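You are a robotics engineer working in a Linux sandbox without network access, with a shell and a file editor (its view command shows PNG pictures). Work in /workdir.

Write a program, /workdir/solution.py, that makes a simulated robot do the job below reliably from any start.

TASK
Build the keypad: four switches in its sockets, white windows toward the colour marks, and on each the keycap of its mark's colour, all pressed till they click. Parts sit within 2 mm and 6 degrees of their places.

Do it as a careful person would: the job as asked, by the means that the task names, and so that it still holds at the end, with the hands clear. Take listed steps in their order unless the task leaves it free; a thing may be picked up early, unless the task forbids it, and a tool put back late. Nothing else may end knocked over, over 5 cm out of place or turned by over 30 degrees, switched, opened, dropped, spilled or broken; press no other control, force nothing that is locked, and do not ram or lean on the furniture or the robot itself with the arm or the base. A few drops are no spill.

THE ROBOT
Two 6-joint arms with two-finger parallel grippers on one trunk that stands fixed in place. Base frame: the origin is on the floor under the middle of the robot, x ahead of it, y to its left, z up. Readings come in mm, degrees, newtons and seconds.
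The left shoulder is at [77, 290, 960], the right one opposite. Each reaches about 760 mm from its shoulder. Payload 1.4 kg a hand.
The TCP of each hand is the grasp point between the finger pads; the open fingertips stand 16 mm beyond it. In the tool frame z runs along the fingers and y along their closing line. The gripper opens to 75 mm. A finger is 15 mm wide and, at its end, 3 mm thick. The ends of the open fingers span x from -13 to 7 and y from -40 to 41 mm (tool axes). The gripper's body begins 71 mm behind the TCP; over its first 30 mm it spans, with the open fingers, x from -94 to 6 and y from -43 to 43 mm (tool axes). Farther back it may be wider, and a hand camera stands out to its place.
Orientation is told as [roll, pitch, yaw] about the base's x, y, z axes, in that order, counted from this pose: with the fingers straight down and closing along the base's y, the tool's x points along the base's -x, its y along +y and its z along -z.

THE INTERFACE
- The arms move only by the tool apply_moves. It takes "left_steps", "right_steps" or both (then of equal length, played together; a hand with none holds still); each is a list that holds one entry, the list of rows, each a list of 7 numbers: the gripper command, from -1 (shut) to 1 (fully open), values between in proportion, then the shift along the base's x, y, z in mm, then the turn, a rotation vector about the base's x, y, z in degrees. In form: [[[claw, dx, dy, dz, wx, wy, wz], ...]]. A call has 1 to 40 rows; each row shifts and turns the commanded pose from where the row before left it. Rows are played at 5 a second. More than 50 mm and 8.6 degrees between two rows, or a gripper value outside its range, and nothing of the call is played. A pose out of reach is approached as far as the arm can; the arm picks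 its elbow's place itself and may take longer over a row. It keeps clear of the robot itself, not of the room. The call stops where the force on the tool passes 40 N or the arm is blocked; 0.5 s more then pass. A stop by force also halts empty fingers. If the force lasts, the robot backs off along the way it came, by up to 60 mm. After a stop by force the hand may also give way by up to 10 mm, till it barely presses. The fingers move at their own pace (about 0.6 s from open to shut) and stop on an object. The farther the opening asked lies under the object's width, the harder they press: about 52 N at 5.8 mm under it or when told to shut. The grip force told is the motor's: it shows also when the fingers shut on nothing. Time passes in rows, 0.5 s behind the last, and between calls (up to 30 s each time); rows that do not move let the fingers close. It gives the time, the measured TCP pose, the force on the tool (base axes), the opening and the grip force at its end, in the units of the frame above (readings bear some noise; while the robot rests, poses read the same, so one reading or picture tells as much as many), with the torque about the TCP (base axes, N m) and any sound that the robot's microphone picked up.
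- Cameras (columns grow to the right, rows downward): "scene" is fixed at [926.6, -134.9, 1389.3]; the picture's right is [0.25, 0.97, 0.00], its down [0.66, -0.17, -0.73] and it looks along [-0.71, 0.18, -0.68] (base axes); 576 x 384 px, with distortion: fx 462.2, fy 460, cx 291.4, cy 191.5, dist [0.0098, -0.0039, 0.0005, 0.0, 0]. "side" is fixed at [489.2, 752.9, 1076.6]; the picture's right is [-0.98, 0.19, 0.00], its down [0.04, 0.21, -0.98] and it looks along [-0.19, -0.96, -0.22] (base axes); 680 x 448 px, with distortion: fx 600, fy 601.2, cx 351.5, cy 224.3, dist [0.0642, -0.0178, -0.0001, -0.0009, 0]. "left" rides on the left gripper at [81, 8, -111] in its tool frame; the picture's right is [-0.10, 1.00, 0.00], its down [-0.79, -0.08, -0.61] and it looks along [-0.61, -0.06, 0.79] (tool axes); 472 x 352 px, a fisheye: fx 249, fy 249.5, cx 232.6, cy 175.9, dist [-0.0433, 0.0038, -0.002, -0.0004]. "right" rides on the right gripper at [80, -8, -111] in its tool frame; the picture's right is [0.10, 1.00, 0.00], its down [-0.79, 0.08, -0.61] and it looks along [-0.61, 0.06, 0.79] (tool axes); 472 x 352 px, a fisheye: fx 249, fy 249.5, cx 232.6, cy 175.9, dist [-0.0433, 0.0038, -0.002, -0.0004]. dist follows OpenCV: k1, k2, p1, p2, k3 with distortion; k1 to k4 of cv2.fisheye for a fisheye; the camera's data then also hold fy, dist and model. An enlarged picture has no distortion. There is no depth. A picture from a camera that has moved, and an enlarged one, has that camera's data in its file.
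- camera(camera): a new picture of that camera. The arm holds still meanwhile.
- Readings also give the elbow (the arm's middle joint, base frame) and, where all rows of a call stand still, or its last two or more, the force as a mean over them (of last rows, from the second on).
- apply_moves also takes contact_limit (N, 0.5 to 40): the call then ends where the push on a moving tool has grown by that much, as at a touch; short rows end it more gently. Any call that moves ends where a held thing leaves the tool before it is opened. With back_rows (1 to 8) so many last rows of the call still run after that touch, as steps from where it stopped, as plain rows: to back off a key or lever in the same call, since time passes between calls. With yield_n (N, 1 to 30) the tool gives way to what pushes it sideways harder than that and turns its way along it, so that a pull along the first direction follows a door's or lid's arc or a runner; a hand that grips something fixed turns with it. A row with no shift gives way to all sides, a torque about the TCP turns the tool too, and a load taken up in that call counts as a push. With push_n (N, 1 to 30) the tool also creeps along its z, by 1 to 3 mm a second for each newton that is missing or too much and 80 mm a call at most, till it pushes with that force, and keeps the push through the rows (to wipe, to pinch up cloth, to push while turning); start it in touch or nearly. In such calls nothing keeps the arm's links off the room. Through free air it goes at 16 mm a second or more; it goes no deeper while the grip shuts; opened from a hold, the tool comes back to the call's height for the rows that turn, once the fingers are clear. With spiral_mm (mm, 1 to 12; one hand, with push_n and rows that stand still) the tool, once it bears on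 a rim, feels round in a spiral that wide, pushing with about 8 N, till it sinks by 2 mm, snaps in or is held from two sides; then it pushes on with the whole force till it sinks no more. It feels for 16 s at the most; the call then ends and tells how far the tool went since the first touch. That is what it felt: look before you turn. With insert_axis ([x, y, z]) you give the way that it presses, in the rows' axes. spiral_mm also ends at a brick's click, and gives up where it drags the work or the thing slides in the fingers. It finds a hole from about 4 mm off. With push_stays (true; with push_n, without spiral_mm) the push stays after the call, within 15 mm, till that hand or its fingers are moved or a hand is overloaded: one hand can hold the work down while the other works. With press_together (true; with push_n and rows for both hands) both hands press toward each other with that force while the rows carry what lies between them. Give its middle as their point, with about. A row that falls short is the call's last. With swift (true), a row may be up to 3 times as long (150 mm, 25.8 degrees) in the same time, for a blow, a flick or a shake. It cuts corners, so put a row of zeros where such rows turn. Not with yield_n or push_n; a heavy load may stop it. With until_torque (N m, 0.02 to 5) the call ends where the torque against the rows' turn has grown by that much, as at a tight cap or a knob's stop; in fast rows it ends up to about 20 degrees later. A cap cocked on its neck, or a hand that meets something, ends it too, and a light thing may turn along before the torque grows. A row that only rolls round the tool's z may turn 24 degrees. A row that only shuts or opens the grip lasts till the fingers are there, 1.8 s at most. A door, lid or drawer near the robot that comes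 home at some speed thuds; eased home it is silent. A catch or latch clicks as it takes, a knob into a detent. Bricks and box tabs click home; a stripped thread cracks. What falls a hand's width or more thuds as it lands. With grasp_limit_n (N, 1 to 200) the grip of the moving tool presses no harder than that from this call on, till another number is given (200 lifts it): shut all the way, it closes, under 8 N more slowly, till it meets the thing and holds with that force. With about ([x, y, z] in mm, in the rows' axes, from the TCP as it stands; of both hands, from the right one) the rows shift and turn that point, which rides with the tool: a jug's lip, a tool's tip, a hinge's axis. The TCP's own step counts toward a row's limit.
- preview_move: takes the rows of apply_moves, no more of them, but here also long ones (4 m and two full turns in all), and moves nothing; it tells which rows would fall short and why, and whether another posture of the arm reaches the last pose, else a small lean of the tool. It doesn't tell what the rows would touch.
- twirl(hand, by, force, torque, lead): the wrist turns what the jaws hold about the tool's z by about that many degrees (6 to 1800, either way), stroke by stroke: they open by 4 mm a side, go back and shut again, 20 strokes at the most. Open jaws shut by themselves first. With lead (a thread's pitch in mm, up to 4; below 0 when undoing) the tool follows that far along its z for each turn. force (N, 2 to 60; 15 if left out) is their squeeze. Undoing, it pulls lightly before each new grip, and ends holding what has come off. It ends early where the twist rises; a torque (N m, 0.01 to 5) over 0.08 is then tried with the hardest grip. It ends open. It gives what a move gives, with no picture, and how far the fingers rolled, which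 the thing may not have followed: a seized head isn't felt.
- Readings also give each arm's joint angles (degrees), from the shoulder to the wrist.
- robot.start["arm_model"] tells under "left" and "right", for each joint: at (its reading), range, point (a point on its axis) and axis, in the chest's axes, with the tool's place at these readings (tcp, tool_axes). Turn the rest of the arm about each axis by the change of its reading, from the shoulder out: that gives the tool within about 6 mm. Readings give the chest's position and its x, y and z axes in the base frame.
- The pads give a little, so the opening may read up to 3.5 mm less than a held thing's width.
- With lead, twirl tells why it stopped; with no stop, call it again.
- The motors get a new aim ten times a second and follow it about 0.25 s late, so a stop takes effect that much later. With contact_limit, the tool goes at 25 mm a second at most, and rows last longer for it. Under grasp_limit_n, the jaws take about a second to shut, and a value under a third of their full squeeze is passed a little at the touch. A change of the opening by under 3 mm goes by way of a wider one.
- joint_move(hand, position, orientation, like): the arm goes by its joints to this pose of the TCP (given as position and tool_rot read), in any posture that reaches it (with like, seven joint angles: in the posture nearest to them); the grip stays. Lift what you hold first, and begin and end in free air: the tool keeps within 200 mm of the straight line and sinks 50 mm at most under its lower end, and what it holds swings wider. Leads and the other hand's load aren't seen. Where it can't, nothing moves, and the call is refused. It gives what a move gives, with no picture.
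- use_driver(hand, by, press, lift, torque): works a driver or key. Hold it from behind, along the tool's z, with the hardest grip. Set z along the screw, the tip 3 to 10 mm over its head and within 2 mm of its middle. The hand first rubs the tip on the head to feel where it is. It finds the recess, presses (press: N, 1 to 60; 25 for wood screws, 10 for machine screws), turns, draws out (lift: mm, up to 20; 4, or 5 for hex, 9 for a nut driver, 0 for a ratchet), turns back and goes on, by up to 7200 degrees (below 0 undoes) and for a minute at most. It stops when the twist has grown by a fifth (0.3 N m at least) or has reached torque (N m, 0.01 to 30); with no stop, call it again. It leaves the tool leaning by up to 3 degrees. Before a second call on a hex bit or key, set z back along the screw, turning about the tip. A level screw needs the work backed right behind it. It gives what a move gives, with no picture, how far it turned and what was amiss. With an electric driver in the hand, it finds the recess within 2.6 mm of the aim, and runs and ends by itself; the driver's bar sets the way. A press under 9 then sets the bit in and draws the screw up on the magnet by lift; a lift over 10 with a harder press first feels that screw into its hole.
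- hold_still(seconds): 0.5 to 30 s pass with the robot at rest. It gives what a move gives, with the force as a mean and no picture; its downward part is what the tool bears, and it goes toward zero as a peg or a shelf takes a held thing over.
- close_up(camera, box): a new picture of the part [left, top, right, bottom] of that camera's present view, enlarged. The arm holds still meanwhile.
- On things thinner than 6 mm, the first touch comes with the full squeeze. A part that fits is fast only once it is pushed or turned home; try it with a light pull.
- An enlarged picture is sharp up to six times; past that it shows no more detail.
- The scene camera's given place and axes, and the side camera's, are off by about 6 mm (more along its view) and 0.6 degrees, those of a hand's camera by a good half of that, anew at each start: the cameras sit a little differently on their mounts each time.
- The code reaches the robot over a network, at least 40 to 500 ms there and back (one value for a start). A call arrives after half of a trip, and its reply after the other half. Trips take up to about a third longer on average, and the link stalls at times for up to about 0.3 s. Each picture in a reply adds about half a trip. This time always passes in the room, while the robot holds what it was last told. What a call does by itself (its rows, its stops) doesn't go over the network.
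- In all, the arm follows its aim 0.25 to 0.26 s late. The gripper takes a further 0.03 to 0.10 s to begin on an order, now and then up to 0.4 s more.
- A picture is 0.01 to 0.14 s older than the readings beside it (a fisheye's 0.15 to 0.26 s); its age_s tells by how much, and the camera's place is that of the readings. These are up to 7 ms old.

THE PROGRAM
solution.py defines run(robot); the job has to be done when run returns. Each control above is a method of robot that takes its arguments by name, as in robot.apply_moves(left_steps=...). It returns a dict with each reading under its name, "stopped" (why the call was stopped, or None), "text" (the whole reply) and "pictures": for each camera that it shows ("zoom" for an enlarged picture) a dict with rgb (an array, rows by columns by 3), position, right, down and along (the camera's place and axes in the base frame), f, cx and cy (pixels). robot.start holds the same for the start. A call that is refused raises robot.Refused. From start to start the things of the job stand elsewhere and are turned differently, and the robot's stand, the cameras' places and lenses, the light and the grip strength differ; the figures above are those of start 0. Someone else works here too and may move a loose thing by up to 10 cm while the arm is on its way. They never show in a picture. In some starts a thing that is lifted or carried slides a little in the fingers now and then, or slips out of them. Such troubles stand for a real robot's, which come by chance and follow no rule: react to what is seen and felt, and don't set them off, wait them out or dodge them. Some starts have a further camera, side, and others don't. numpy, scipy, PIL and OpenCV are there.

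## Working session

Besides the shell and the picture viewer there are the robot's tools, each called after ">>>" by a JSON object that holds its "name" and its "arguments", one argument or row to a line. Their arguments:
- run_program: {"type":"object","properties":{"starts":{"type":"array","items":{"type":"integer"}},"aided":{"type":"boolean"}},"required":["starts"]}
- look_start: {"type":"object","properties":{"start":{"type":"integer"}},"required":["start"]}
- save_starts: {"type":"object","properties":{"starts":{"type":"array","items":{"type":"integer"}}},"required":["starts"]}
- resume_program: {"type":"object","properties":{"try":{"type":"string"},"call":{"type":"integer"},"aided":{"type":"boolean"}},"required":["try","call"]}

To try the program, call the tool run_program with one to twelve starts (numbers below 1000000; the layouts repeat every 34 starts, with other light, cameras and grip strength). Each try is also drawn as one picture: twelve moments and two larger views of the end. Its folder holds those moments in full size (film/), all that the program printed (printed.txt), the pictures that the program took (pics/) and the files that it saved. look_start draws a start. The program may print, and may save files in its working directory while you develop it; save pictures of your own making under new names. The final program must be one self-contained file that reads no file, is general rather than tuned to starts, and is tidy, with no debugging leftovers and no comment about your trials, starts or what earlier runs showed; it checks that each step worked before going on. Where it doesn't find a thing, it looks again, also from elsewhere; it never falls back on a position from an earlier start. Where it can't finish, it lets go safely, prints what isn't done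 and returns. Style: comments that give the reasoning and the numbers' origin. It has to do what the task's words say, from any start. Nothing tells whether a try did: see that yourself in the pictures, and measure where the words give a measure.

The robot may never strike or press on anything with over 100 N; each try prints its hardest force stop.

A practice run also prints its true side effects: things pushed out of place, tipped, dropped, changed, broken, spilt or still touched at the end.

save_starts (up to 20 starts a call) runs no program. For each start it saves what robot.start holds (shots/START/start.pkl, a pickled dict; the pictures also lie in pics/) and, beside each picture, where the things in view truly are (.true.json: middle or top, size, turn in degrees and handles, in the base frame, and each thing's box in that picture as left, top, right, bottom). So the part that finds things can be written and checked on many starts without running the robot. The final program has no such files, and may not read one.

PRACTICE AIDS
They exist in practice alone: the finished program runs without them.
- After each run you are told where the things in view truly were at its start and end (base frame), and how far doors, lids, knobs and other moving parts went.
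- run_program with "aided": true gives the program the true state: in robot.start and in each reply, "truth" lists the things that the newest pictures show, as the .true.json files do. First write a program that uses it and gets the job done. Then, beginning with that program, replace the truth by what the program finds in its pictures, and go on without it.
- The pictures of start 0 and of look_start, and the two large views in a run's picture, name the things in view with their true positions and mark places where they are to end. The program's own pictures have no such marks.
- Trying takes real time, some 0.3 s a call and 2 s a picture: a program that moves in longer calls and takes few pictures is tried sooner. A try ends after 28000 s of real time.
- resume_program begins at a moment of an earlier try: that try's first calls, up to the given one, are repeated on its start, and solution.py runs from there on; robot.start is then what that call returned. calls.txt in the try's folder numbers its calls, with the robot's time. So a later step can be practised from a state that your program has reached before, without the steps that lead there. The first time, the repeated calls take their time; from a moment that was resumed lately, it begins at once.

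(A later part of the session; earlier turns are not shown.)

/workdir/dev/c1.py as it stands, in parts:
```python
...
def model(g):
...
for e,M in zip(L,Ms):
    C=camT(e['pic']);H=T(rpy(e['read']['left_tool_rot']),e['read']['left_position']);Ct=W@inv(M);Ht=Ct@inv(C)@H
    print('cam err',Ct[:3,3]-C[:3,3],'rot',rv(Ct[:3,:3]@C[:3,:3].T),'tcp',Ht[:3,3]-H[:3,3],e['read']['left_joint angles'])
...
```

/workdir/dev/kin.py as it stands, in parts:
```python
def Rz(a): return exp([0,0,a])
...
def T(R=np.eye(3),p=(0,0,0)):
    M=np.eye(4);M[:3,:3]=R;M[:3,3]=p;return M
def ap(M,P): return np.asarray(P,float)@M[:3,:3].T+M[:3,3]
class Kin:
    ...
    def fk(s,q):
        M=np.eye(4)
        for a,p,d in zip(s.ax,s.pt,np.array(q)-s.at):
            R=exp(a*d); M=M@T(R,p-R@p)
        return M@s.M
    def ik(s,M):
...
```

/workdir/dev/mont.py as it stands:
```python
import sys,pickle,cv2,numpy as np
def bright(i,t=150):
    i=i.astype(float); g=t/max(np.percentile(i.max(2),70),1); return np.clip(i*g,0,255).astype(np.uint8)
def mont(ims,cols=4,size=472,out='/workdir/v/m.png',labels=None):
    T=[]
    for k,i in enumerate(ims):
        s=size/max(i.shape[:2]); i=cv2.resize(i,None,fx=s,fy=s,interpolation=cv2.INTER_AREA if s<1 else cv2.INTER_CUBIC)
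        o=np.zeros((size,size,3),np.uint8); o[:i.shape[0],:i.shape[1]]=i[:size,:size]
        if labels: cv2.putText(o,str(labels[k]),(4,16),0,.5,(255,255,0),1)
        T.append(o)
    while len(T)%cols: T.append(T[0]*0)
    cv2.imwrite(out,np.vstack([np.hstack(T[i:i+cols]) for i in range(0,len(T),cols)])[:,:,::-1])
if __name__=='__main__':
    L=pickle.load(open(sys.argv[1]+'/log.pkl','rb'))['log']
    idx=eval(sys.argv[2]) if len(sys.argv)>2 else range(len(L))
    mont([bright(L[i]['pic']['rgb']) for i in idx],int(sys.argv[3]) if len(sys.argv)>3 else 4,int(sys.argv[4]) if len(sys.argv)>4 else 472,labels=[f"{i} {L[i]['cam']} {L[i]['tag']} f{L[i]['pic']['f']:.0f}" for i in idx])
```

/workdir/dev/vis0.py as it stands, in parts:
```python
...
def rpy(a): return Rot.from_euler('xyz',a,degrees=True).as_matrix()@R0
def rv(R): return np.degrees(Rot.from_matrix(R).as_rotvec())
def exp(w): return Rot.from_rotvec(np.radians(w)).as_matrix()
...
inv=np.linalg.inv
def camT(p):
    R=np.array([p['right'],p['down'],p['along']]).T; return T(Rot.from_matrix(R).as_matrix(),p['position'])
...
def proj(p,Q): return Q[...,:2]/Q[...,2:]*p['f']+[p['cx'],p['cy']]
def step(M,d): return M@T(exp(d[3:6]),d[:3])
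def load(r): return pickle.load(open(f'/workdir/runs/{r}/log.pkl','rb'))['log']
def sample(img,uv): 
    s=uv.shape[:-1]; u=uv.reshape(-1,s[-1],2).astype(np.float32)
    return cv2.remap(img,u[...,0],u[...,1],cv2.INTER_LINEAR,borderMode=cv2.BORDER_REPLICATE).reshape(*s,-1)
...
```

View /workdir/v/m.png

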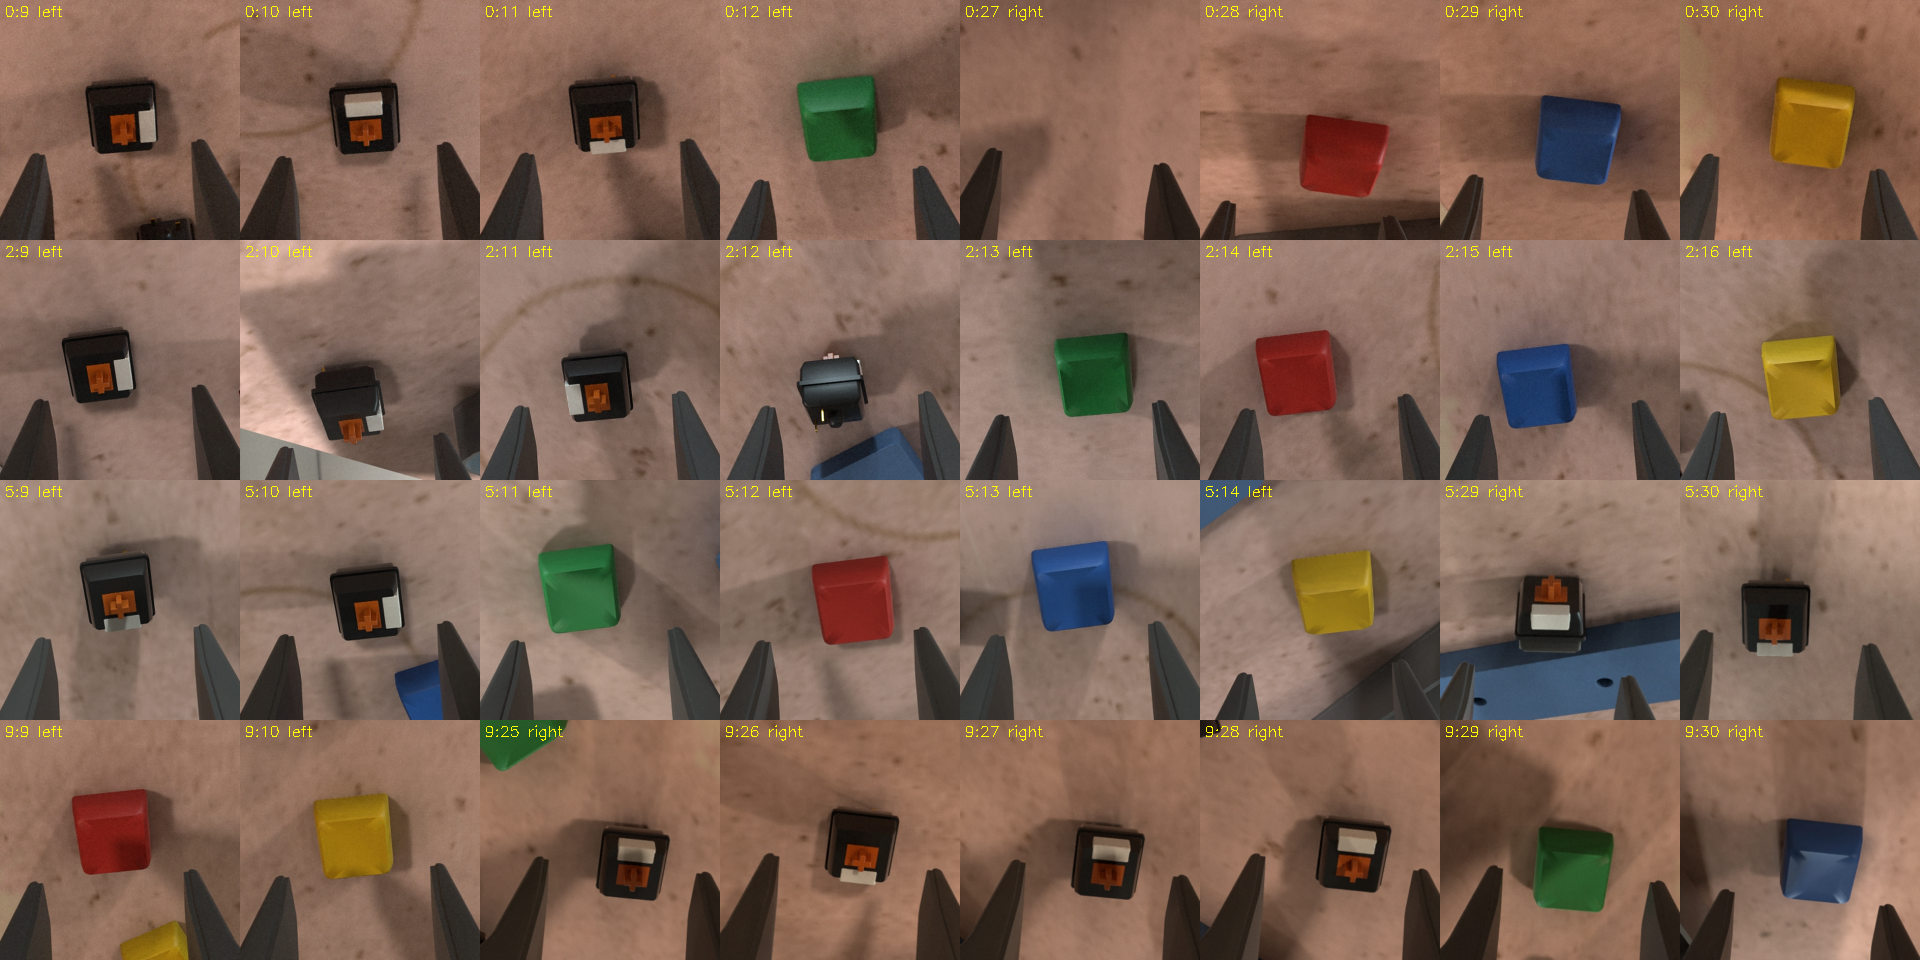

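```bash
cd /workdir/dev; cat > core0.py <<'E'
from vis0 import *
from scipy.spatial import ConvexHull
exec(open('/workdir/dev/kin.py').read())
def ring(hx,hy,z,r=0.,x=0.,y=0.):
    a=np.radians((np.arange(4)[:,None]*90+([0,30,60,90] if r else [45])).ravel()); k=len(a)//4
    s=np.repeat([[1,1],[-1,1],[-1,-1],[1,-1]],k,0)
    return np.c_[s*[hx-r,hy-r]+r*np.c_[np.cos(a),np.sin(a)]+[x,y],np.full(len(a),z)]
class Solid:
    def __init__(s,colour,*rings):
        s.colour=colour; s.points=np.vstack(rings); s.planes=np.unique(ConvexHull(s.points).equations.round(5),axis=0)
def cast(items,rays):
    depth=np.full(len(rays),np.inf); which=np.full(len(rays),-1)
    for k,(so,M) in enumerate(items):
        Q=ap(M,so.points); 
        if Q[:,2].min()<5: continue
        uv=Q[:,:2]/Q[:,2:]; sel=np.flatnonzero(((rays[:,:2]>=uv.min(0))&(rays[:,:2]<=uv.max(0))).all(1))
        if not len(sel): continue
        n=so.planes[:,:3]@M[:3,:3].T; d=so.planes[:,3]-n@M[:3,3]; a=rays[sel]@n.T; t=-d/np.where(abs(a)<1e-9,1e-9,a)
        enter=np.where(a<0,t,0).max(1); leave=np.where(a>=0,t,np.inf).min(1)
        hit=(enter<leave)&(enter<depth[sel]); depth[sel[hit]]=enter[hit]; which[sel[hit]]=k
    return which,depth
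def rays(p,uv): return np.c_[(uv-[p['cx'],p['cy']])/p['f'],np.ones(len(uv))]
def outline(p,model,M,others=(),gap=3.):
    items=[(s,M) for s in model]+list(others); K=[];I=[];W=[];P=[];N=[]
    for k,s in enumerate(model):
        uv=proj(p,ap(M,s.points)); h=cv2.convexHull(uv.astype(np.float32),returnPoints=False)[:,0]; g=np.roll(h,-1)
        d=uv[g]-uv[h]; l=np.linalg.norm(d,axis=1)+1e-9; c=np.r_[0,np.cumsum(l)]; t=np.arange(gap/2,c[-1],gap); j=np.searchsorted(c,t)-1; w=(t-c[j])/l[j]
        n=d[j][:,::-1]*[1,-1]/l[j,None]
        sharp=(np.roll(d,1,0)*d).sum(1)/(l*np.roll(l,1))<.6
        keep=~((sharp[j]&(t-c[j]<2))|(np.roll(sharp,-1)[j]&(c[j+1]-t<2)))
        j,w,n=j[keep],w[keep],n[keep]
        K.append(np.full(len(j),k));I.append(np.c_[h[j],g[j]]);W.append(w);N.append(n);P.append(s.points[h[j]]*(1-w[:,None])+s.points[g[j]]*w[:,None])
    K,I,W,P,N=[np.concatenate(a) for a in(K,I,W,P,N)]
    Q=ap(M,P); uv=proj(p,Q); H,Wd=p['rgb'].shape[:2]; col=np.array([s.colour for s,_ in items]+['table'])
    w,d=cast(items,rays(p,np.vstack([uv+N*o for o in(-.3,-2.5,.7,3)]))); w=w.reshape(4,-1); d=d.reshape(4,-1)
    ok=(w[0]==K)&(col[w[1]]==col[K])&(col[w[2]]!=col[K])&(col[w[3]]==col[w[2]])&(uv>6).all(1)&(uv<[Wd-7,H-7]).all(1)
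    return dict(K=K[ok],I=I[ok],W=W[ok],P=P[ok],N=N[ok],uv=uv[ok],a=col[K[ok]],b=col[w[2][ok]])
def case_model(g,order=('yellow','blue','red','green')):
    sy,sw,my,ml,mw,hl,hw,r=g
    m=[Solid('case',ring(hl-.4,hw-.4,0,r),ring(hl,hw,-.4,r),ring(hl,hw,-17,r))]
    for i,c in enumerate(order):
        x=(i-1.5)*19.05
        m+=[Solid('hole',ring(sw,sw,0,0,x,sy),ring(sw,sw,.01,0,x,sy)),Solid(c,ring(ml,mw,0,2,x,my),ring(ml,mw,.01,2,x,my))]
    return m
CASE0=np.array([-6.68,7.04,13.77,7.04,5.52,50,24,4.])
def switch_model(g):
    lo,fl,up0,up1,z1,top,zt,wx,wy0,wy1,wz,wz0,sx,sy,sz,cz,ft=g
    return [Solid('dark',ring(lo-1,lo-1,-5,.5),ring(lo,lo,-4,.8),ring(lo,lo,0,.8)),
      Solid('dark',ring(fl,fl,0,.8),ring(fl,fl,ft,.8)),
      Solid('dark',ring(up0,up0,1,1),ring(up1,up1,z1,1),ring(top,top,zt,1)),
      Solid('dark',ring(1.2,1.2,-8.2,1.2),ring(1.95,1.95,-7.3,1.95),ring(1.95,1.95,-5,1.95)),
      Solid('white',ring(wx,(wy1-wy0)/2,wz,0,0,(wy1+wy0)/2),ring(wx,.1,wz0,0,0,wy1-.1)),
      Solid('orange',ring(sx,sy,sz-.3),ring(sx,sy,sz)),
      Solid('orange',ring(2.05,.6,sz),ring(2.05,.6,cz)),Solid('orange',ring(.6,2.05,sz),ring(.6,2.05,cz))]
SW0=np.array([6.95,7.8,7.05,6.9,4.6,6.1,6.6,4,3.6,7.1,6.8,2.6,3.5,2.6,6.9,10.3,1.])
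def cap_model(g,c):
    b,m,zm,t,zt,r0,r1=g
    return [Solid(c,ring(b,b,0,r0),ring(m,m,zm,(r0+r1)/2),ring(t,t,zt,r1))]
CAP0=np.array([9,8.7,4,7,9,1.2,2.])
def finger_model(g,op):
    xo,zt,th,sl,xs,pad=g; out=[]
    for s in(1,-1):
        y=op/2; P=[]
        for z,x0,x1,t in((zt,-4.5,xo-1.2,th-.8),(zt-.4,-5.6,xo-.35,th-.25),(zt-1.2,-6.6,xo,th),(zt-18,-23,xo+xs*17,th+sl*17)):
            P+=[[x,s*yy,z] for x,yy in((x0,y+pad),(x1-.6,y+pad),(x1,y+1.2),(x1,y+t-.6),(x1-.6,y+t),(x0,y+t))]
        out.append(Solid('finger',np.array(P)))
        out.append(Solid('finger',np.array([[x,s*yy,z] for z,x0,t in((zt-18,-23,th+sl*17),(zt-55,-60,24)) for x in(x0,xo+xs*17) for yy in(y+pad,y+t)])))
    return out
FI0=np.array([6,16,3.2,.16,0,0.])
COL=dict(table=(1,1,1),case=(.85,1.2,1.25),hole=(.12,.25,.17),dark=(.15,.2,.22),finger=(.25,.35,.4),white=(1.1,1.4,1.45),orange=(.85,.5,.2),yellow=(1,1.1,.15),blue=(.2,.6,1.3),red=(.9,.25,.28),green=(.2,.85,.4))
HUES=('yellow','blue','red','green')
def prep(p):
    if 'img' not in p:
        im=cv2.GaussianBlur(p['rgb'].astype(np.float32),(0,0),.7); s=im[::6,::6].reshape(-1,3)+1
        rg,bg=s[:,0]/s[:,1],s[:,2]/s[:,1]; m=(rg>1.12)&(rg<1.9)&(bg>.6)&(bg<1.15)&(s[:,1]>np.percentile(s[:,1],90)*.4)
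        p['tab']=np.median(s[m] if m.sum()>50 else s,0); p['img']=im/p['tab']
    return p['img']
def direction(a,b):
    ca,cb=np.array(COL[a]),np.array(COL[b]); d=ca-cb
    if (a in HUES or a=='case') and b in('table','case'): d=ca-cb*(ca@cb)/(cb@cb)
    return d/(d@(ca-cb)),np.sqrt(d@(ca-cb))
def measure(p,o,r):
    t=np.arange(-r-3,r+3.01,.5); tang=o['N'][:,::-1]*[1,-1]; img=prep(p)
    pr=sum(sample(img,o['uv'][:,None]+o['N'][:,None]*t[None,:,None]+tang[:,None]*k) for k in(-1,0,1))/3
    tb={k:direction(*k) for k in set(zip(o['a'],o['b']))}; D=np.array([tb[k][0] for k in zip(o['a'],o['b'])]); c=np.array([tb[k][1] for k in zip(o['a'],o['b'])])
    g=-gaussian_filter1d(np.einsum('ijk,ik->ij',pr,D),1.6,axis=1,order=1)[:,5:-5]*2; t=t[5:-5]
    k=(g*np.exp(-.5*(t/r)**2))[:,1:-1].argmax(1)+1; i=np.arange(len(k))
    for _ in range(2): k=np.clip(k+(g[i,k+1]>g[i,k])*1-(g[i,k-1]>g[i,k]),1,len(t)-2)
    a,b,cc=g[i,k-1],g[i,k],g[i,k+1]
    off=t[k]+.5*np.clip(.5*(a-cc)/np.minimum(a-2*b+cc,-1e-6),-1,1)
    return off,np.clip(b/.12,0,1)**2*(b>=np.maximum(a,cc))*np.clip(c/.5,0,1)
def near_only(o,M):
    bad=o['a']=='hole'; eye=inv(M)[:3,3]; c=np.c_[(np.round(o['P'][:,0]/19.05+1.5)-1.5)*19.05,np.full(len(bad),-6.68)]
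    d=o['P'][:,:2]-c; n=np.where(abs(d)>abs(d[:,::-1]),np.sign(d),0); v=eye-o['P']
    bad&=(n*v[:,:2]).sum(1)/v[:,2]<-.03
    return {k:a[~bad] for k,a in o.items()}
def jac(p,M,o):
    Q=ap(M,o['P']); n=o['N']; g=np.c_[n,-(n*Q[:,:2]).sum(1)/Q[:,2]]*p['f']/Q[:,2:]@M[:3,:3]
    return np.c_[g,np.radians(np.cross(o['P'],g))]
def diff(A,B): D=inv(A)@B; return np.r_[D[:3,3],rv(D[:3,:3])]
def refine(p,model,M,others=(),sig=(10,10,10,3,3,5),radii=(8,6,4,3,2,2),M0=None):
    M0=M if M0 is None else M0; Wp=np.diag(1/np.array(sig,float)**2)
    for r in radii:
        o=outline(p,model,M,others)
        if model[0].colour=='case': o=near_only(o,M)
        if len(o['K'])<10: return M,0,None,o
        off,w=measure(p,o,r); J=jac(p,M,o); e=diff(M0,M); d=np.zeros(6)
        for _ in range(5):
            res=off-J@d; ww=w/(1+(res/(r/4))**2)/(r/2)**2; A=(J.T*ww)@J+Wp; d=np.linalg.solve(A,J.T@(ww*off)-Wp@e)
        M=step(M,d)
    o['off']=off;o['w']=w;o['res']=off-J@d
    return M,float(np.mean((abs(o['res'])<1)*(w>.15))),np.linalg.inv(A),o
def labels(p,items,box,k):
    u,v=np.meshgrid(np.arange(box[0],box[2],k)+(k-1)/2,np.arange(box[1],box[3],k)+(k-1)/2)
    w,_=cast(items,rays(p,np.c_[u.ravel(),v.ravel()])); return np.array([s.colour for s,_ in items]+['table'])[w].reshape(u.shape)
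def feat(c): l=np.log(np.asarray(c,np.float32)+.08); return np.stack([l.mean(-1)/.35,(l[...,0]-l[...,1])/.17,(l[...,2]-l[...,1])/.2],-1)
def slide(p,model,M,others=(),reach=80,k=3):
    img=prep(p); H,W=img.shape[:2]; F=feat(cv2.resize(img[:H//k*k,:W//k*k],None,fx=1/k,fy=1/k,interpolation=cv2.INTER_AREA))
    cost=lambda c:np.log1p(((F-feat(COL[c]))**2).sum(-1)/3)
    base=np.minimum(cost('table'),1.2); free=labels(p,list(others),(0,0,W//k*k,H//k*k),k)=='table' if others else 1
    uv=proj(p,ap(M,np.vstack([s.points for s in model]))); lo=(np.maximum(uv.min(0),-100)//k).astype(int); hi=(np.minimum(uv.max(0),[W+100,H+100])//k+1).astype(int)
    lab=labels(p,[(s,M) for s in model],(*lo*k,*hi*k),k); r=reach//k; sc=0; pad=r+40
    for c in set(lab.ravel())-{'table'}:
        g=cv2.copyMakeBorder(((base-cost(c))*free).astype(np.float32),pad,pad,pad,pad,cv2.BORDER_CONSTANT)
        sc=sc+cv2.matchTemplate(g[lo[1]+pad-r:hi[1]+pad+r,lo[0]+pad-r:hi[0]+pad+r],(lab==c).astype(np.float32),cv2.TM_CCORR)
    j,i=np.unravel_index(sc.argmax(),sc.shape); M=M.copy(); M[:2,3]+=np.array([i-r,j-r])*k*M[2,3]/p['f']
    return M,sc.max()/(lab!='table').sum()
def draw(p,o,k=1.):
    im=np.clip(prep(p)*[170,125,110],0,255).astype(np.uint8); im=cv2.resize(im,None,fx=k,fy=k,interpolation=cv2.INTER_CUBIC)
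    for u,r,w in zip(o['uv'],o['res'],o['w']): cv2.circle(im,tuple(np.round((u+.5)*k-.5).astype(int)),int(k>1.5),(0,255,255) if abs(r)<1 and w>.15 else (255,0,255),-1)
    return im
def hand(e): return T(rpy(e['read'][e['cam']+'_tool_rot']),e['read'][e['cam']+'_position'])
E
cat > c2.py <<'E'
from core0 import *
from mont import mont
lay=pickle.load(open('lay.pkl','rb')); out={}; ims=[]
for s in(0,2,5,9):
    L=load(f'007_start{s}'); c=[t for t in lay[s] if 'keypad' in t['name']][0]; W=T(Rz(c['yaw']+180),np.array(c['centre'])+[0,0,9]); m=case_model(CASE0)
    for i,e in enumerate(L):
        if e['tag']!='case': continue
        p=e['pic'];C=camT(p);H=hand(e); oth=[(f,inv(C)@H) for f in finger_model(FI0,75)]
        M,sc=slide(p,m,inv(C)@W,oth,100); M,q,cov,o=refine(p,m,M,oth,sig=(15,15,15,4,4,4),radii=(14,10,8,6,4,3,2,2))
        Ht=W@inv(M)@inv(C)@H; out[s,i]=M
        if s in(2,9):print(s,i,e['cam'][0],'%.2f %.2f'%(sc,q),'tcp',Ht[:3,3]-H[:3,3],'rot',rv(Ht[:3,:3]@H[:3,:3].T),np.round(e['read'][e['cam']+'_joint angles']).astype(int)[[0,1,3,4,6]])
        if q<.6: print('LOW',s,i,q)
        if i%6==0: ims.append(draw(p,o))
pickle.dump(out,open('casefit.pkl','wb')); mont(ims[:12],4,472)
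E
time python3 c2.py
```

```text
2 0 l -0.18 0.76 tcp [-5.16  3.4  -2.85] rot [ 2.82  1.1  -0.71] [38 39 90 33 48]
2 1 l -0.28 0.79 tcp [ 7.47  7.37 -0.87] rot [ 2.71 -1.07 -0.74] [ 38  61  49  71 -94]
2 2 l -0.18 0.15 tcp [-23.98  -5.73  34.48] rot [1.22 1.72 6.92] [ 26  56  60  43 -44]
LOW 2 2 0.14730290456431536
2 3 l -0.25 0.67 tcp [-2.52  8.94 -5.98] rot [ 3.03  0.17 -0.23] [ 33  29 116  -3  -2]
2 4 l -0.25 0.78 tcp [ 5.39  8.48 -3.25] rot [ 2.83 -0.49 -0.89] [ 33  54  59  62 -78]
2 5 l -0.00 0.88 tcp [-6.02 -1.5   3.26] rot [ 2.68  0.32 -1.2 ] [19 47 64 70 32]
2 6 l -0.14 0.83 tcp [-1.46 -1.47 -1.94] rot [ 2.32  1.25 -0.95] [36 64 47 73 98]
2 7 l -0.08 0.95 tcp [1.67 8.2  1.08] rot [ 3.33 -0.59 -1.06] [ 38  53  62  62 -38]
2 8 l -0.21 0.78 tcp [ 4.79  5.72 -2.65] rot [ 2.79 -0.79 -1.05] [ 34  55  54  71 -88]
2 22 r -0.28 0.79 tcp [ -2.33 -12.63  -4.26] rot [-1.95  0.43  2.5 ] [ 36  50  68  39 -25]
2 23 r -0.20 0.80 tcp [-5.37 -9.4  -2.97] rot [-1.49  1.7   2.81] [40 50 66 51 40]
2 24 r -0.13 0.74 tcp [  4.39 -13.54  -2.18] rot [-1.65  0.81  2.53] [ 42  54  57  62 -61]
2 25 r -0.05 0.82 tcp [-4.97 -2.29  0.12] rot [0.22 0.87 2.86] [32 59 55 66 86]
2 26 r -0.14 0.97 tcp [-7.5  -6.81 -2.29] rot [-0.83  1.6   2.95] [41 71 30 71 60]
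2 27 r -0.12 0.32 tcp [ 12.49 -12.78 -10.2 ] rot [-2.07  5.1   5.6 ] [ 25  35  89  52 -82]
LOW 2 27 0.321483771251932
2 28 r -0.06 0.80 tcp [-4.27 -4.58 -3.79] rot [-1.15  1.76  2.51] [43 59 54 67 90]
2 29 r -0.18 0.77 tcp [-3.92 -0.46 -3.31] rot [-0.79  1.95  2.55] [ 42  62  47  78 104]
2 30 r -0.50 0.68 tcp [-6.82 -5.23 -4.49] rot [-2.13  2.18  2.6 ] [52 42 79 59 90]
9 0 l -0.22 0.83 tcp [-2.89 -2.09  2.8 ] rot [ 0.64 -1.59 -0.11] [31 44 82 33 41]
9 1 l 0.01 0.80 tcp [0.09 0.78 2.72] rot [ 0.99 -1.92  0.12] [ 21  47  72  46 -55]
9 2 l -0.25 0.70 tcp [-1.94 -2.88  0.43] rot [ 0.69 -1.71  0.04] [44 53 53 60 56]
9 3 l -0.03 0.76 tcp [-1.68  0.63  3.03] rot [ 0.86 -1.65  0.36] [26 55 59 44  2]
9 4 l -0.06 0.77 tcp [-1.32 -2.72  1.8 ] rot [ 0.45 -1.78 -0.42] [24 57 57 61 40]
9 5 l -0.20 0.89 tcp [-1.79 -2.67  2.19] rot [ 0.71 -1.58 -0.09] [29 37 92 40 63]
9 6 l 0.01 0.89 tcp [1.75 1.63 1.1 ] rot [ 0.74 -2.02  0.24] [ 30  51  70  42 -47]
9 7 l 0.04 0.94 tcp [ 1.78 -0.3   2.56] rot [ 0.55 -2.01  0.05] [ 31  62  46  71 -45]
9 8 l -0.06 0.72 tcp [0.24 3.08 3.23] rot [ 1.09 -1.87  0.25] [ 14  53  55  60 -65]
9 16 r -0.31 0.90 tcp [ 1.09 -7.14 -5.24] rot [-1.95  0.82  1.44] [43 52 67 34 33]
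9 17 r -0.04 0.72 tcp [ 1.93 -4.66 -4.22] rot [-1.22  0.06  1.48] [ 39  63  44  50 -32]
9 18 r -0.13 0.73 tcp [ 2.69 -5.79 -4.96] rot [-1.47  0.18  1.34] [ 44  55  56  49 -21]
9 19 r -0.13 0.83 tcp [ 2.03 -4.23 -3.33] rot [-0.29 -0.25  1.24] [ 30  58  57  52 -66]
9 20 r -0.32 0.63 tcp [ 2.63 -7.66 -5.03] rot [-1.49  0.23  1.16] [ 36  50  76  20 -20]
9 21 r -0.15 0.71 tcp [ 2.37 -1.13 -1.08] rot [ 0.44 -0.33  1.25] [  24   48   65   77 -107]
9 22 r -0.03 0.91 tcp [-1.15 -2.52 -5.73] rot [-1.02  0.21  1.69] [  46   68   36   72 -115]
9 23 r -0.20 0.77 tcp [ 1.12 -6.28 -6.01] rot [-2.04  0.57  1.39] [41 70 32 52 22]
9 24 r -0.02 0.72 tcp [ 0.98 -3.86 -2.5 ] rot [-0.81  0.36  1.45] [ 40  47  70  58 -76]
real	0m10.068s
user	0m16.440s
sys	0m0.410s
```

View /workdir/v/m.png

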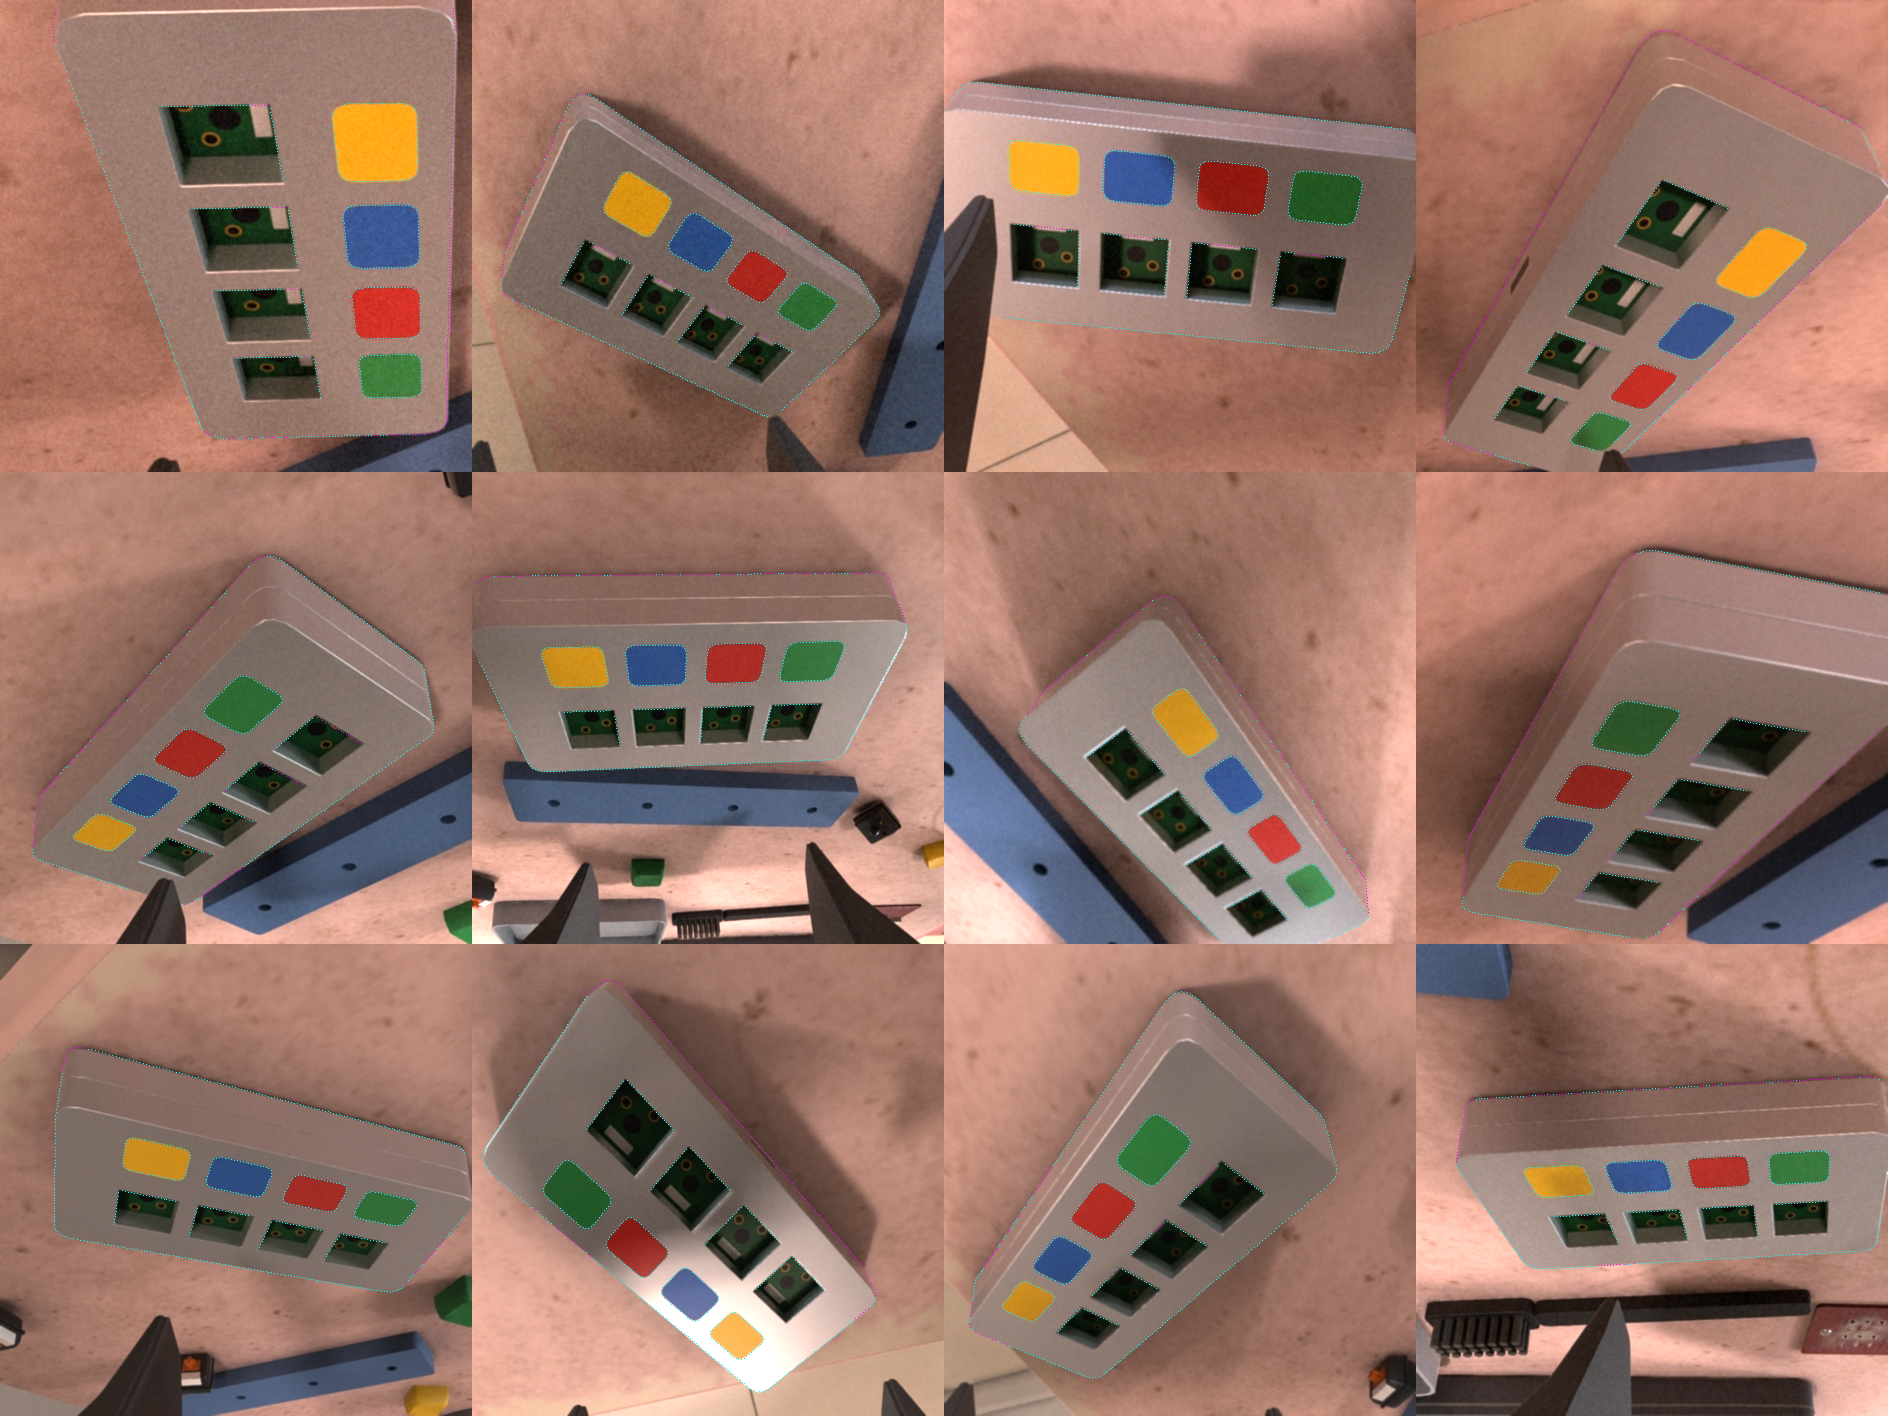

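```bash
cd /workdir/dev; cat > c3.py <<'E'
from core0 import *
import sys
lay=pickle.load(open('lay.pkl','rb')); fit=pickle.load(open('casefit.pkl','rb'))
def chain(k,q):
    M=np.eye(4);A=[];P=[]
    for a,p,d in zip(k.ax,k.pt,q-k.at):
        A.append(M[:3,:3]@a);P.append(ap(M,p));R=exp(a*d);M=M@T(R,p-R@p)
    return np.array(A),np.array(P),M@k.M
def grav(k,q):
    A,P,H=chain(k,q); masses=[(1,(P[1]+P[2])/2,1.2),(2,(P[2]+P[3])/2,.9),(3,P[4],.4),(5,ap(H,[-35,0,-100]),.9)]
    return np.array([sum(A[j]@np.cross(c-P[j],[0,0,-9.81*m])/1000 for l,c,m in masses if l>=j) for j in range(6)])
for mode in('off','off+g','off+g+base','off+g+base+tool'):
  print(mode)
  for s in(0,2,5,9):
    L=load(f'007_start{s}'); st=pickle.load(open(f'../shots/{s}/start.pkl','rb')); c=[t for t in lay[s] if 'keypad' in t['name']][0]; W=T(Rz(c['yaw']+180),np.array(c['centre'])+[0,0,9])
    for h in('left','right'):
        k=Kin(st,h); D=[]
        for i,e in enumerate(L):
            if e['tag']=='case' and e['cam']==h and (s,i) not in((2,2),(2,27)):
                H=hand(e); q=k.ik(H); D.append((H,inv(H)@camT(e['pic']),q,grav(k,q),fit[s,i]))
        sig=np.r_[[2]*6,[.3*('+g' in mode)+1e-5]*6,[3]*3,[.4]*3,[.4,.4,.3,.01,.01,.3],np.array([2,2,2,.5,.5,.5])*('base' in mode)+1e-5,np.array([2,2,2,1,1,1])*('tool' in mode)+1e-5]
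        def f(z):
            x=z*sig; r=[]
            for H,X,q,g,M in D:
                Ht=step(np.eye(4),x[24:30])@k.fk(q+x[:6]+x[6:12]*g)@inv(k.fk(q))@H
                Ct=step(step(Ht,x[30:36])@X,x[12:18]); r.append(diff(step(W,x[18:24]),Ct@M)/[.3,.3,.3,.15,.15,.1])
            return np.r_[np.concatenate(r),z]
        r=least_squares(f,np.zeros(36),loss='soft_l1',f_scale=2); x=r.x*sig; res=r.fun[:-36].reshape(-1,6)*[.3,.3,.3,.15,.15,.1]
        print(s,h[0],'rms',np.sqrt((res**2).mean(0)),'off',x[:6].round(1),'g',x[7:12] if '+g' in mode else '','cam',x[12:18].round(1))
E
python3 c3.py
```

```text
off
0 l rms [0.47 0.44 0.4  0.26 0.17 0.12] off [ 0.6 -0.3  0.7 -1.5  1.7  1.3] g  cam [-2.   0.3 -2.2  0.3  0.2  0.1]
0 r rms [0.61 0.72 0.81 0.21 0.19 0.35] off [ 0.3  1.  -0.1  0.7  1.6 -1.2] g  cam [ 1.3  1.3  2.5  0.1 -0.2 -0.3]
2 l rms [1.02 1.03 0.68 0.51 0.3  0.25] off [ 0.1  0.2  0.4  0.7  1.8 -1.3] g  cam [-0.3 -0.9 -5.7  0.7 -0.1  0. ]
2 r rms [1.08 0.94 0.4  0.21 0.14 0.16] off [-0.6  0.4 -0.   0.9  0.1 -2.8] g  cam [-0.  -1.7 -6.3  0.6  0.5  0.2]
5 l rms [1.26 0.49 0.88 0.4  0.29 0.14] off [ 0.6 -0.8  1.3 -3.3  1.3 -1.3] g  cam [-0.9  1.7  0.8  0.7  0.1  0.1]
5 r rms [0.77 0.72 0.65 0.24 0.27 0.09] off [ 0.2 -1.   2.  -1.8  0.9  4.4] g  cam [ 2.6 -2.8  1.1  0.3 -0.3 -0.3]
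9 l rms [0.81 0.41 0.93 0.14 0.21 0.2 ] off [ 0.5 -0.7  1.2 -1.7  1.2 -0.3] g  cam [-0.4 -0.5 -3.4  0.   0.1  0.1]
9 r rms [1.03 0.49 0.66 0.26 0.21 0.11] off [-0.5  0.7  0.   0.4 -0.2 -1.7] g  cam [-0.3  3.1 -0.3  0.4 -0.2 -0.3]
off+g
0 l rms [0.46 0.36 0.28 0.24 0.18 0.12] off [ 0.6 -0.6 -0.4 -1.5  1.7  1.2] g [0.   0.27 0.09 0.43 0.  ] cam [-2.  -0.6 -1.3  0.2  0.2  0.1]
0 r rms [0.75 0.64 0.84 0.21 0.17 0.34] off [ 0.2  2.9  0.6  0.7  1.6 -1.4] g [-0.12 -0.33  0.   -0.07  0.  ] cam [ 1.1  2.6  0.5  0.1 -0.1 -0.3]
2 l rms [0.77 1.07 0.49 0.51 0.4  0.26] off [ 0.2  0.6 -2.3  1.2  1.8 -1.4] g [ 0.03  0.28  0.92 -0.36  0.  ] cam [-0.1 -1.4 -5.4  0.7 -0.2 -0. ]
2 r rms [1.06 0.89 0.35 0.18 0.13 0.15] off [-0.6  1.5 -0.5  1.   0.2 -2.6] g [-0.08  0.03  0.1  -0.07  0.  ] cam [-0.2 -1.5 -6.5  0.6  0.5  0.2]
5 l rms [0.84 0.66 0.71 0.5  0.28 0.13] off [ 0.8 -2.1 -0.6 -3.5  1.4 -1.3] g [ 0.05  0.67 -0.08  0.04 -0.  ] cam [-0.9  0.5  1.7  0.6 -0.   0.1]
5 r rms [0.74 0.7  0.63 0.25 0.27 0.1 ] off [ 0.2 -1.6  1.7 -1.8  0.9  4.3] g [ 0.04  0.08  0.06  0.26 -0.  ] cam [ 2.5 -3.2  1.5  0.3 -0.3 -0.3]
9 l rms [0.69 0.35 0.93 0.13 0.19 0.2 ] off [ 0.5 -1.2  0.6 -1.6  1.2 -0.4] g [ 0.03  0.12  0.32  0.16 -0.  ] cam [-0.5 -1.6 -2.6  0.   0.1  0.1]
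9 r rms [1.04 0.49 0.49 0.22 0.17 0.1 ] off [-0.5  0.9 -1.6  0.3 -0.1 -1.8] g [-0.02  0.37 -0.06 -0.26  0.  ] cam [-0.4  3.7 -0.5  0.3 -0.1 -0.2]
off+g+base
0 l rms [0.48 0.32 0.28 0.21 0.12 0.1 ] off [ 0.4  0.6 -1.1 -1.6  1.6  1.1] g [-0.05  0.31  0.08  0.21  0.  ] cam [-1.9 -0.  -1.3  0.3  0.1  0.1]
0 r rms [0.61 0.56 0.53 0.16 0.19 0.24] off [-1.7  1.8  0.9  0.3  0.7 -1.4] g [-0.07 -0.14 -0.11  0.15  0.  ] cam [ 1.1  1.   2.5  0.1 -0.1 -0.2]
2 l rms [0.57 0.83 0.24 0.39 0.24 0.14] off [-1.7  0.1 -0.6  0.7  1.  -1.3] g [-0.    0.23  0.28  0.2   0.  ] cam [-0.5 -2.  -5.   0.6 -0.   0.1]
2 r rms [1.06 0.83 0.29 0.18 0.13 0.16] off [-0.9  1.3 -0.4  0.9 -0.  -2.6] g [-0.06  0.07  0.06 -0.01  0.  ] cam [-0.4 -1.5 -6.5  0.6  0.5  0.3]
5 l rms [0.77 0.34 0.24 0.24 0.22 0.11] off [-0.5  0.3 -0.6 -3.   0.8 -1.5] g [-0.01  0.26  0.37 -0.12 -0.  ] cam [-1.   0.8  2.   0.7 -0.1  0.1]
5 r rms [0.72 0.69 0.39 0.14 0.16 0.11] off [-1.1 -0.2  0.4 -1.5  0.5  3.8] g [ 0.01  0.14  0.34  0.04 -0.  ] cam [ 2.4 -1.7  1.   0.4 -0.1 -0.1]
9 l rms [0.76 0.35 0.32 0.07 0.12 0.19] off [-1.1 -0.1  0.2 -1.6  0.7 -0.5] g [-0.    0.08  0.44  0.08 -0.  ] cam [-0.1 -1.2 -2.6  0.1 -0.   0. ]
9 r rms [0.91 0.48 0.35 0.22 0.12 0.12] off [-1.4  0.7 -1.1  0.3 -0.4 -1.6] g [-0.    0.31 -0.05 -0.08  0.  ] cam [-0.5  3.2 -0.7  0.2 -0.1 -0.2]
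off+g+base+tool
0 l rms [0.48 0.32 0.28 0.21 0.13 0.1 ] off [ 0.4  0.6 -1.1 -1.6  1.6  0.9] g [-0.05  0.31  0.08  0.2   0.  ] cam [-1.2 -0.4 -1.   0.  -0.  -0. ]
0 r rms [0.61 0.56 0.53 0.16 0.19 0.24] off [-1.7  1.8  0.9  0.3  0.7 -1.1] g [-0.07 -0.14 -0.11  0.16  0.  ] cam [ 0.4  0.5  1.7 -0.   0.  -0.1]
2 l rms [0.57 0.83 0.24 0.39 0.25 0.14] off [-1.7  0.2 -0.6  0.7  1.  -1. ] g [-0.    0.23  0.27  0.17  0.  ] cam [-0.3 -2.  -3.6  0.2 -0.   0.1]
2 r rms [1.06 0.84 0.28 0.17 0.13 0.16] off [-0.9  1.3 -0.4  0.9 -0.  -2.2] g [-0.06  0.06  0.05 -0.03  0.  ] cam [ 0.2 -1.8 -4.8  0.1  0.1 -0. ]
5 l rms [0.77 0.34 0.24 0.23 0.22 0.11] off [-0.5  0.3 -0.6 -3.   0.8 -1.2] g [-0.01  0.26  0.37 -0.14 -0.  ] cam [-0.5 -0.3  1.3  0.1 -0.1  0.1]
5 r rms [0.72 0.69 0.39 0.14 0.16 0.11] off [-1.1 -0.2  0.4 -1.5  0.5  3.3] g [ 0.01  0.13  0.33  0.03 -0.  ] cam [ 1.7 -1.6  0.8  0.1  0.   0. ]
9 l rms [0.76 0.35 0.32 0.07 0.12 0.19] off [-1.1 -0.1  0.2 -1.6  0.7 -0.4] g [-0.    0.08  0.44  0.07 -0.  ] cam [-0.1 -0.9 -1.8  0.   0.   0. ]
9 r rms [0.91 0.48 0.35 0.22 0.12 0.12] off [-1.4  0.7 -1.   0.3 -0.4 -1.3] g [-0.    0.31 -0.06 -0.12  0.  ] cam [-0.7  1.9 -0.6 -0.1 -0.  -0.1]
```

```bash
cd /workdir/dev; cat > t.py <<'E'
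from core0 import *
from mont import *
L=load('007_start5'); ims=[]
for e in L:
    if e['tag']=='fingers' and e['cam']=='left':
        p=e['pic']; M=inv(camT(p))@hand(e); op=e['read']['left_opening']; print(op,p['f'],M[:3,3])
        ims.append(bright(p['rgb'],200))
        if op<40:
            u=proj(p,ap(M,np.array([5,op/2,13])));k=4
            ims.append(cv2.warpAffine(bright(p['rgb'],230),np.array([[k,0,236-k*u[0]],[0,k,236-k*u[1]]]),(472,472),flags=cv2.INTER_CUBIC))
e=load('006_start0')[7];p=e['pic'];ims.append(cv2.resize(bright(p['rgb'],250)[150:400,120:370],None,fx=2,fy=2,interpolation=cv2.INTER_CUBIC))
mont(ims,3,472)
E
python3 t.py
```

```text
75.1 667.4 [  0.71  -4.93 136.6 ]
30.3 1326.6 [  0.32  -4.86 136.54]
4.8 1414.9 [  0.42  -4.85 136.57]
```

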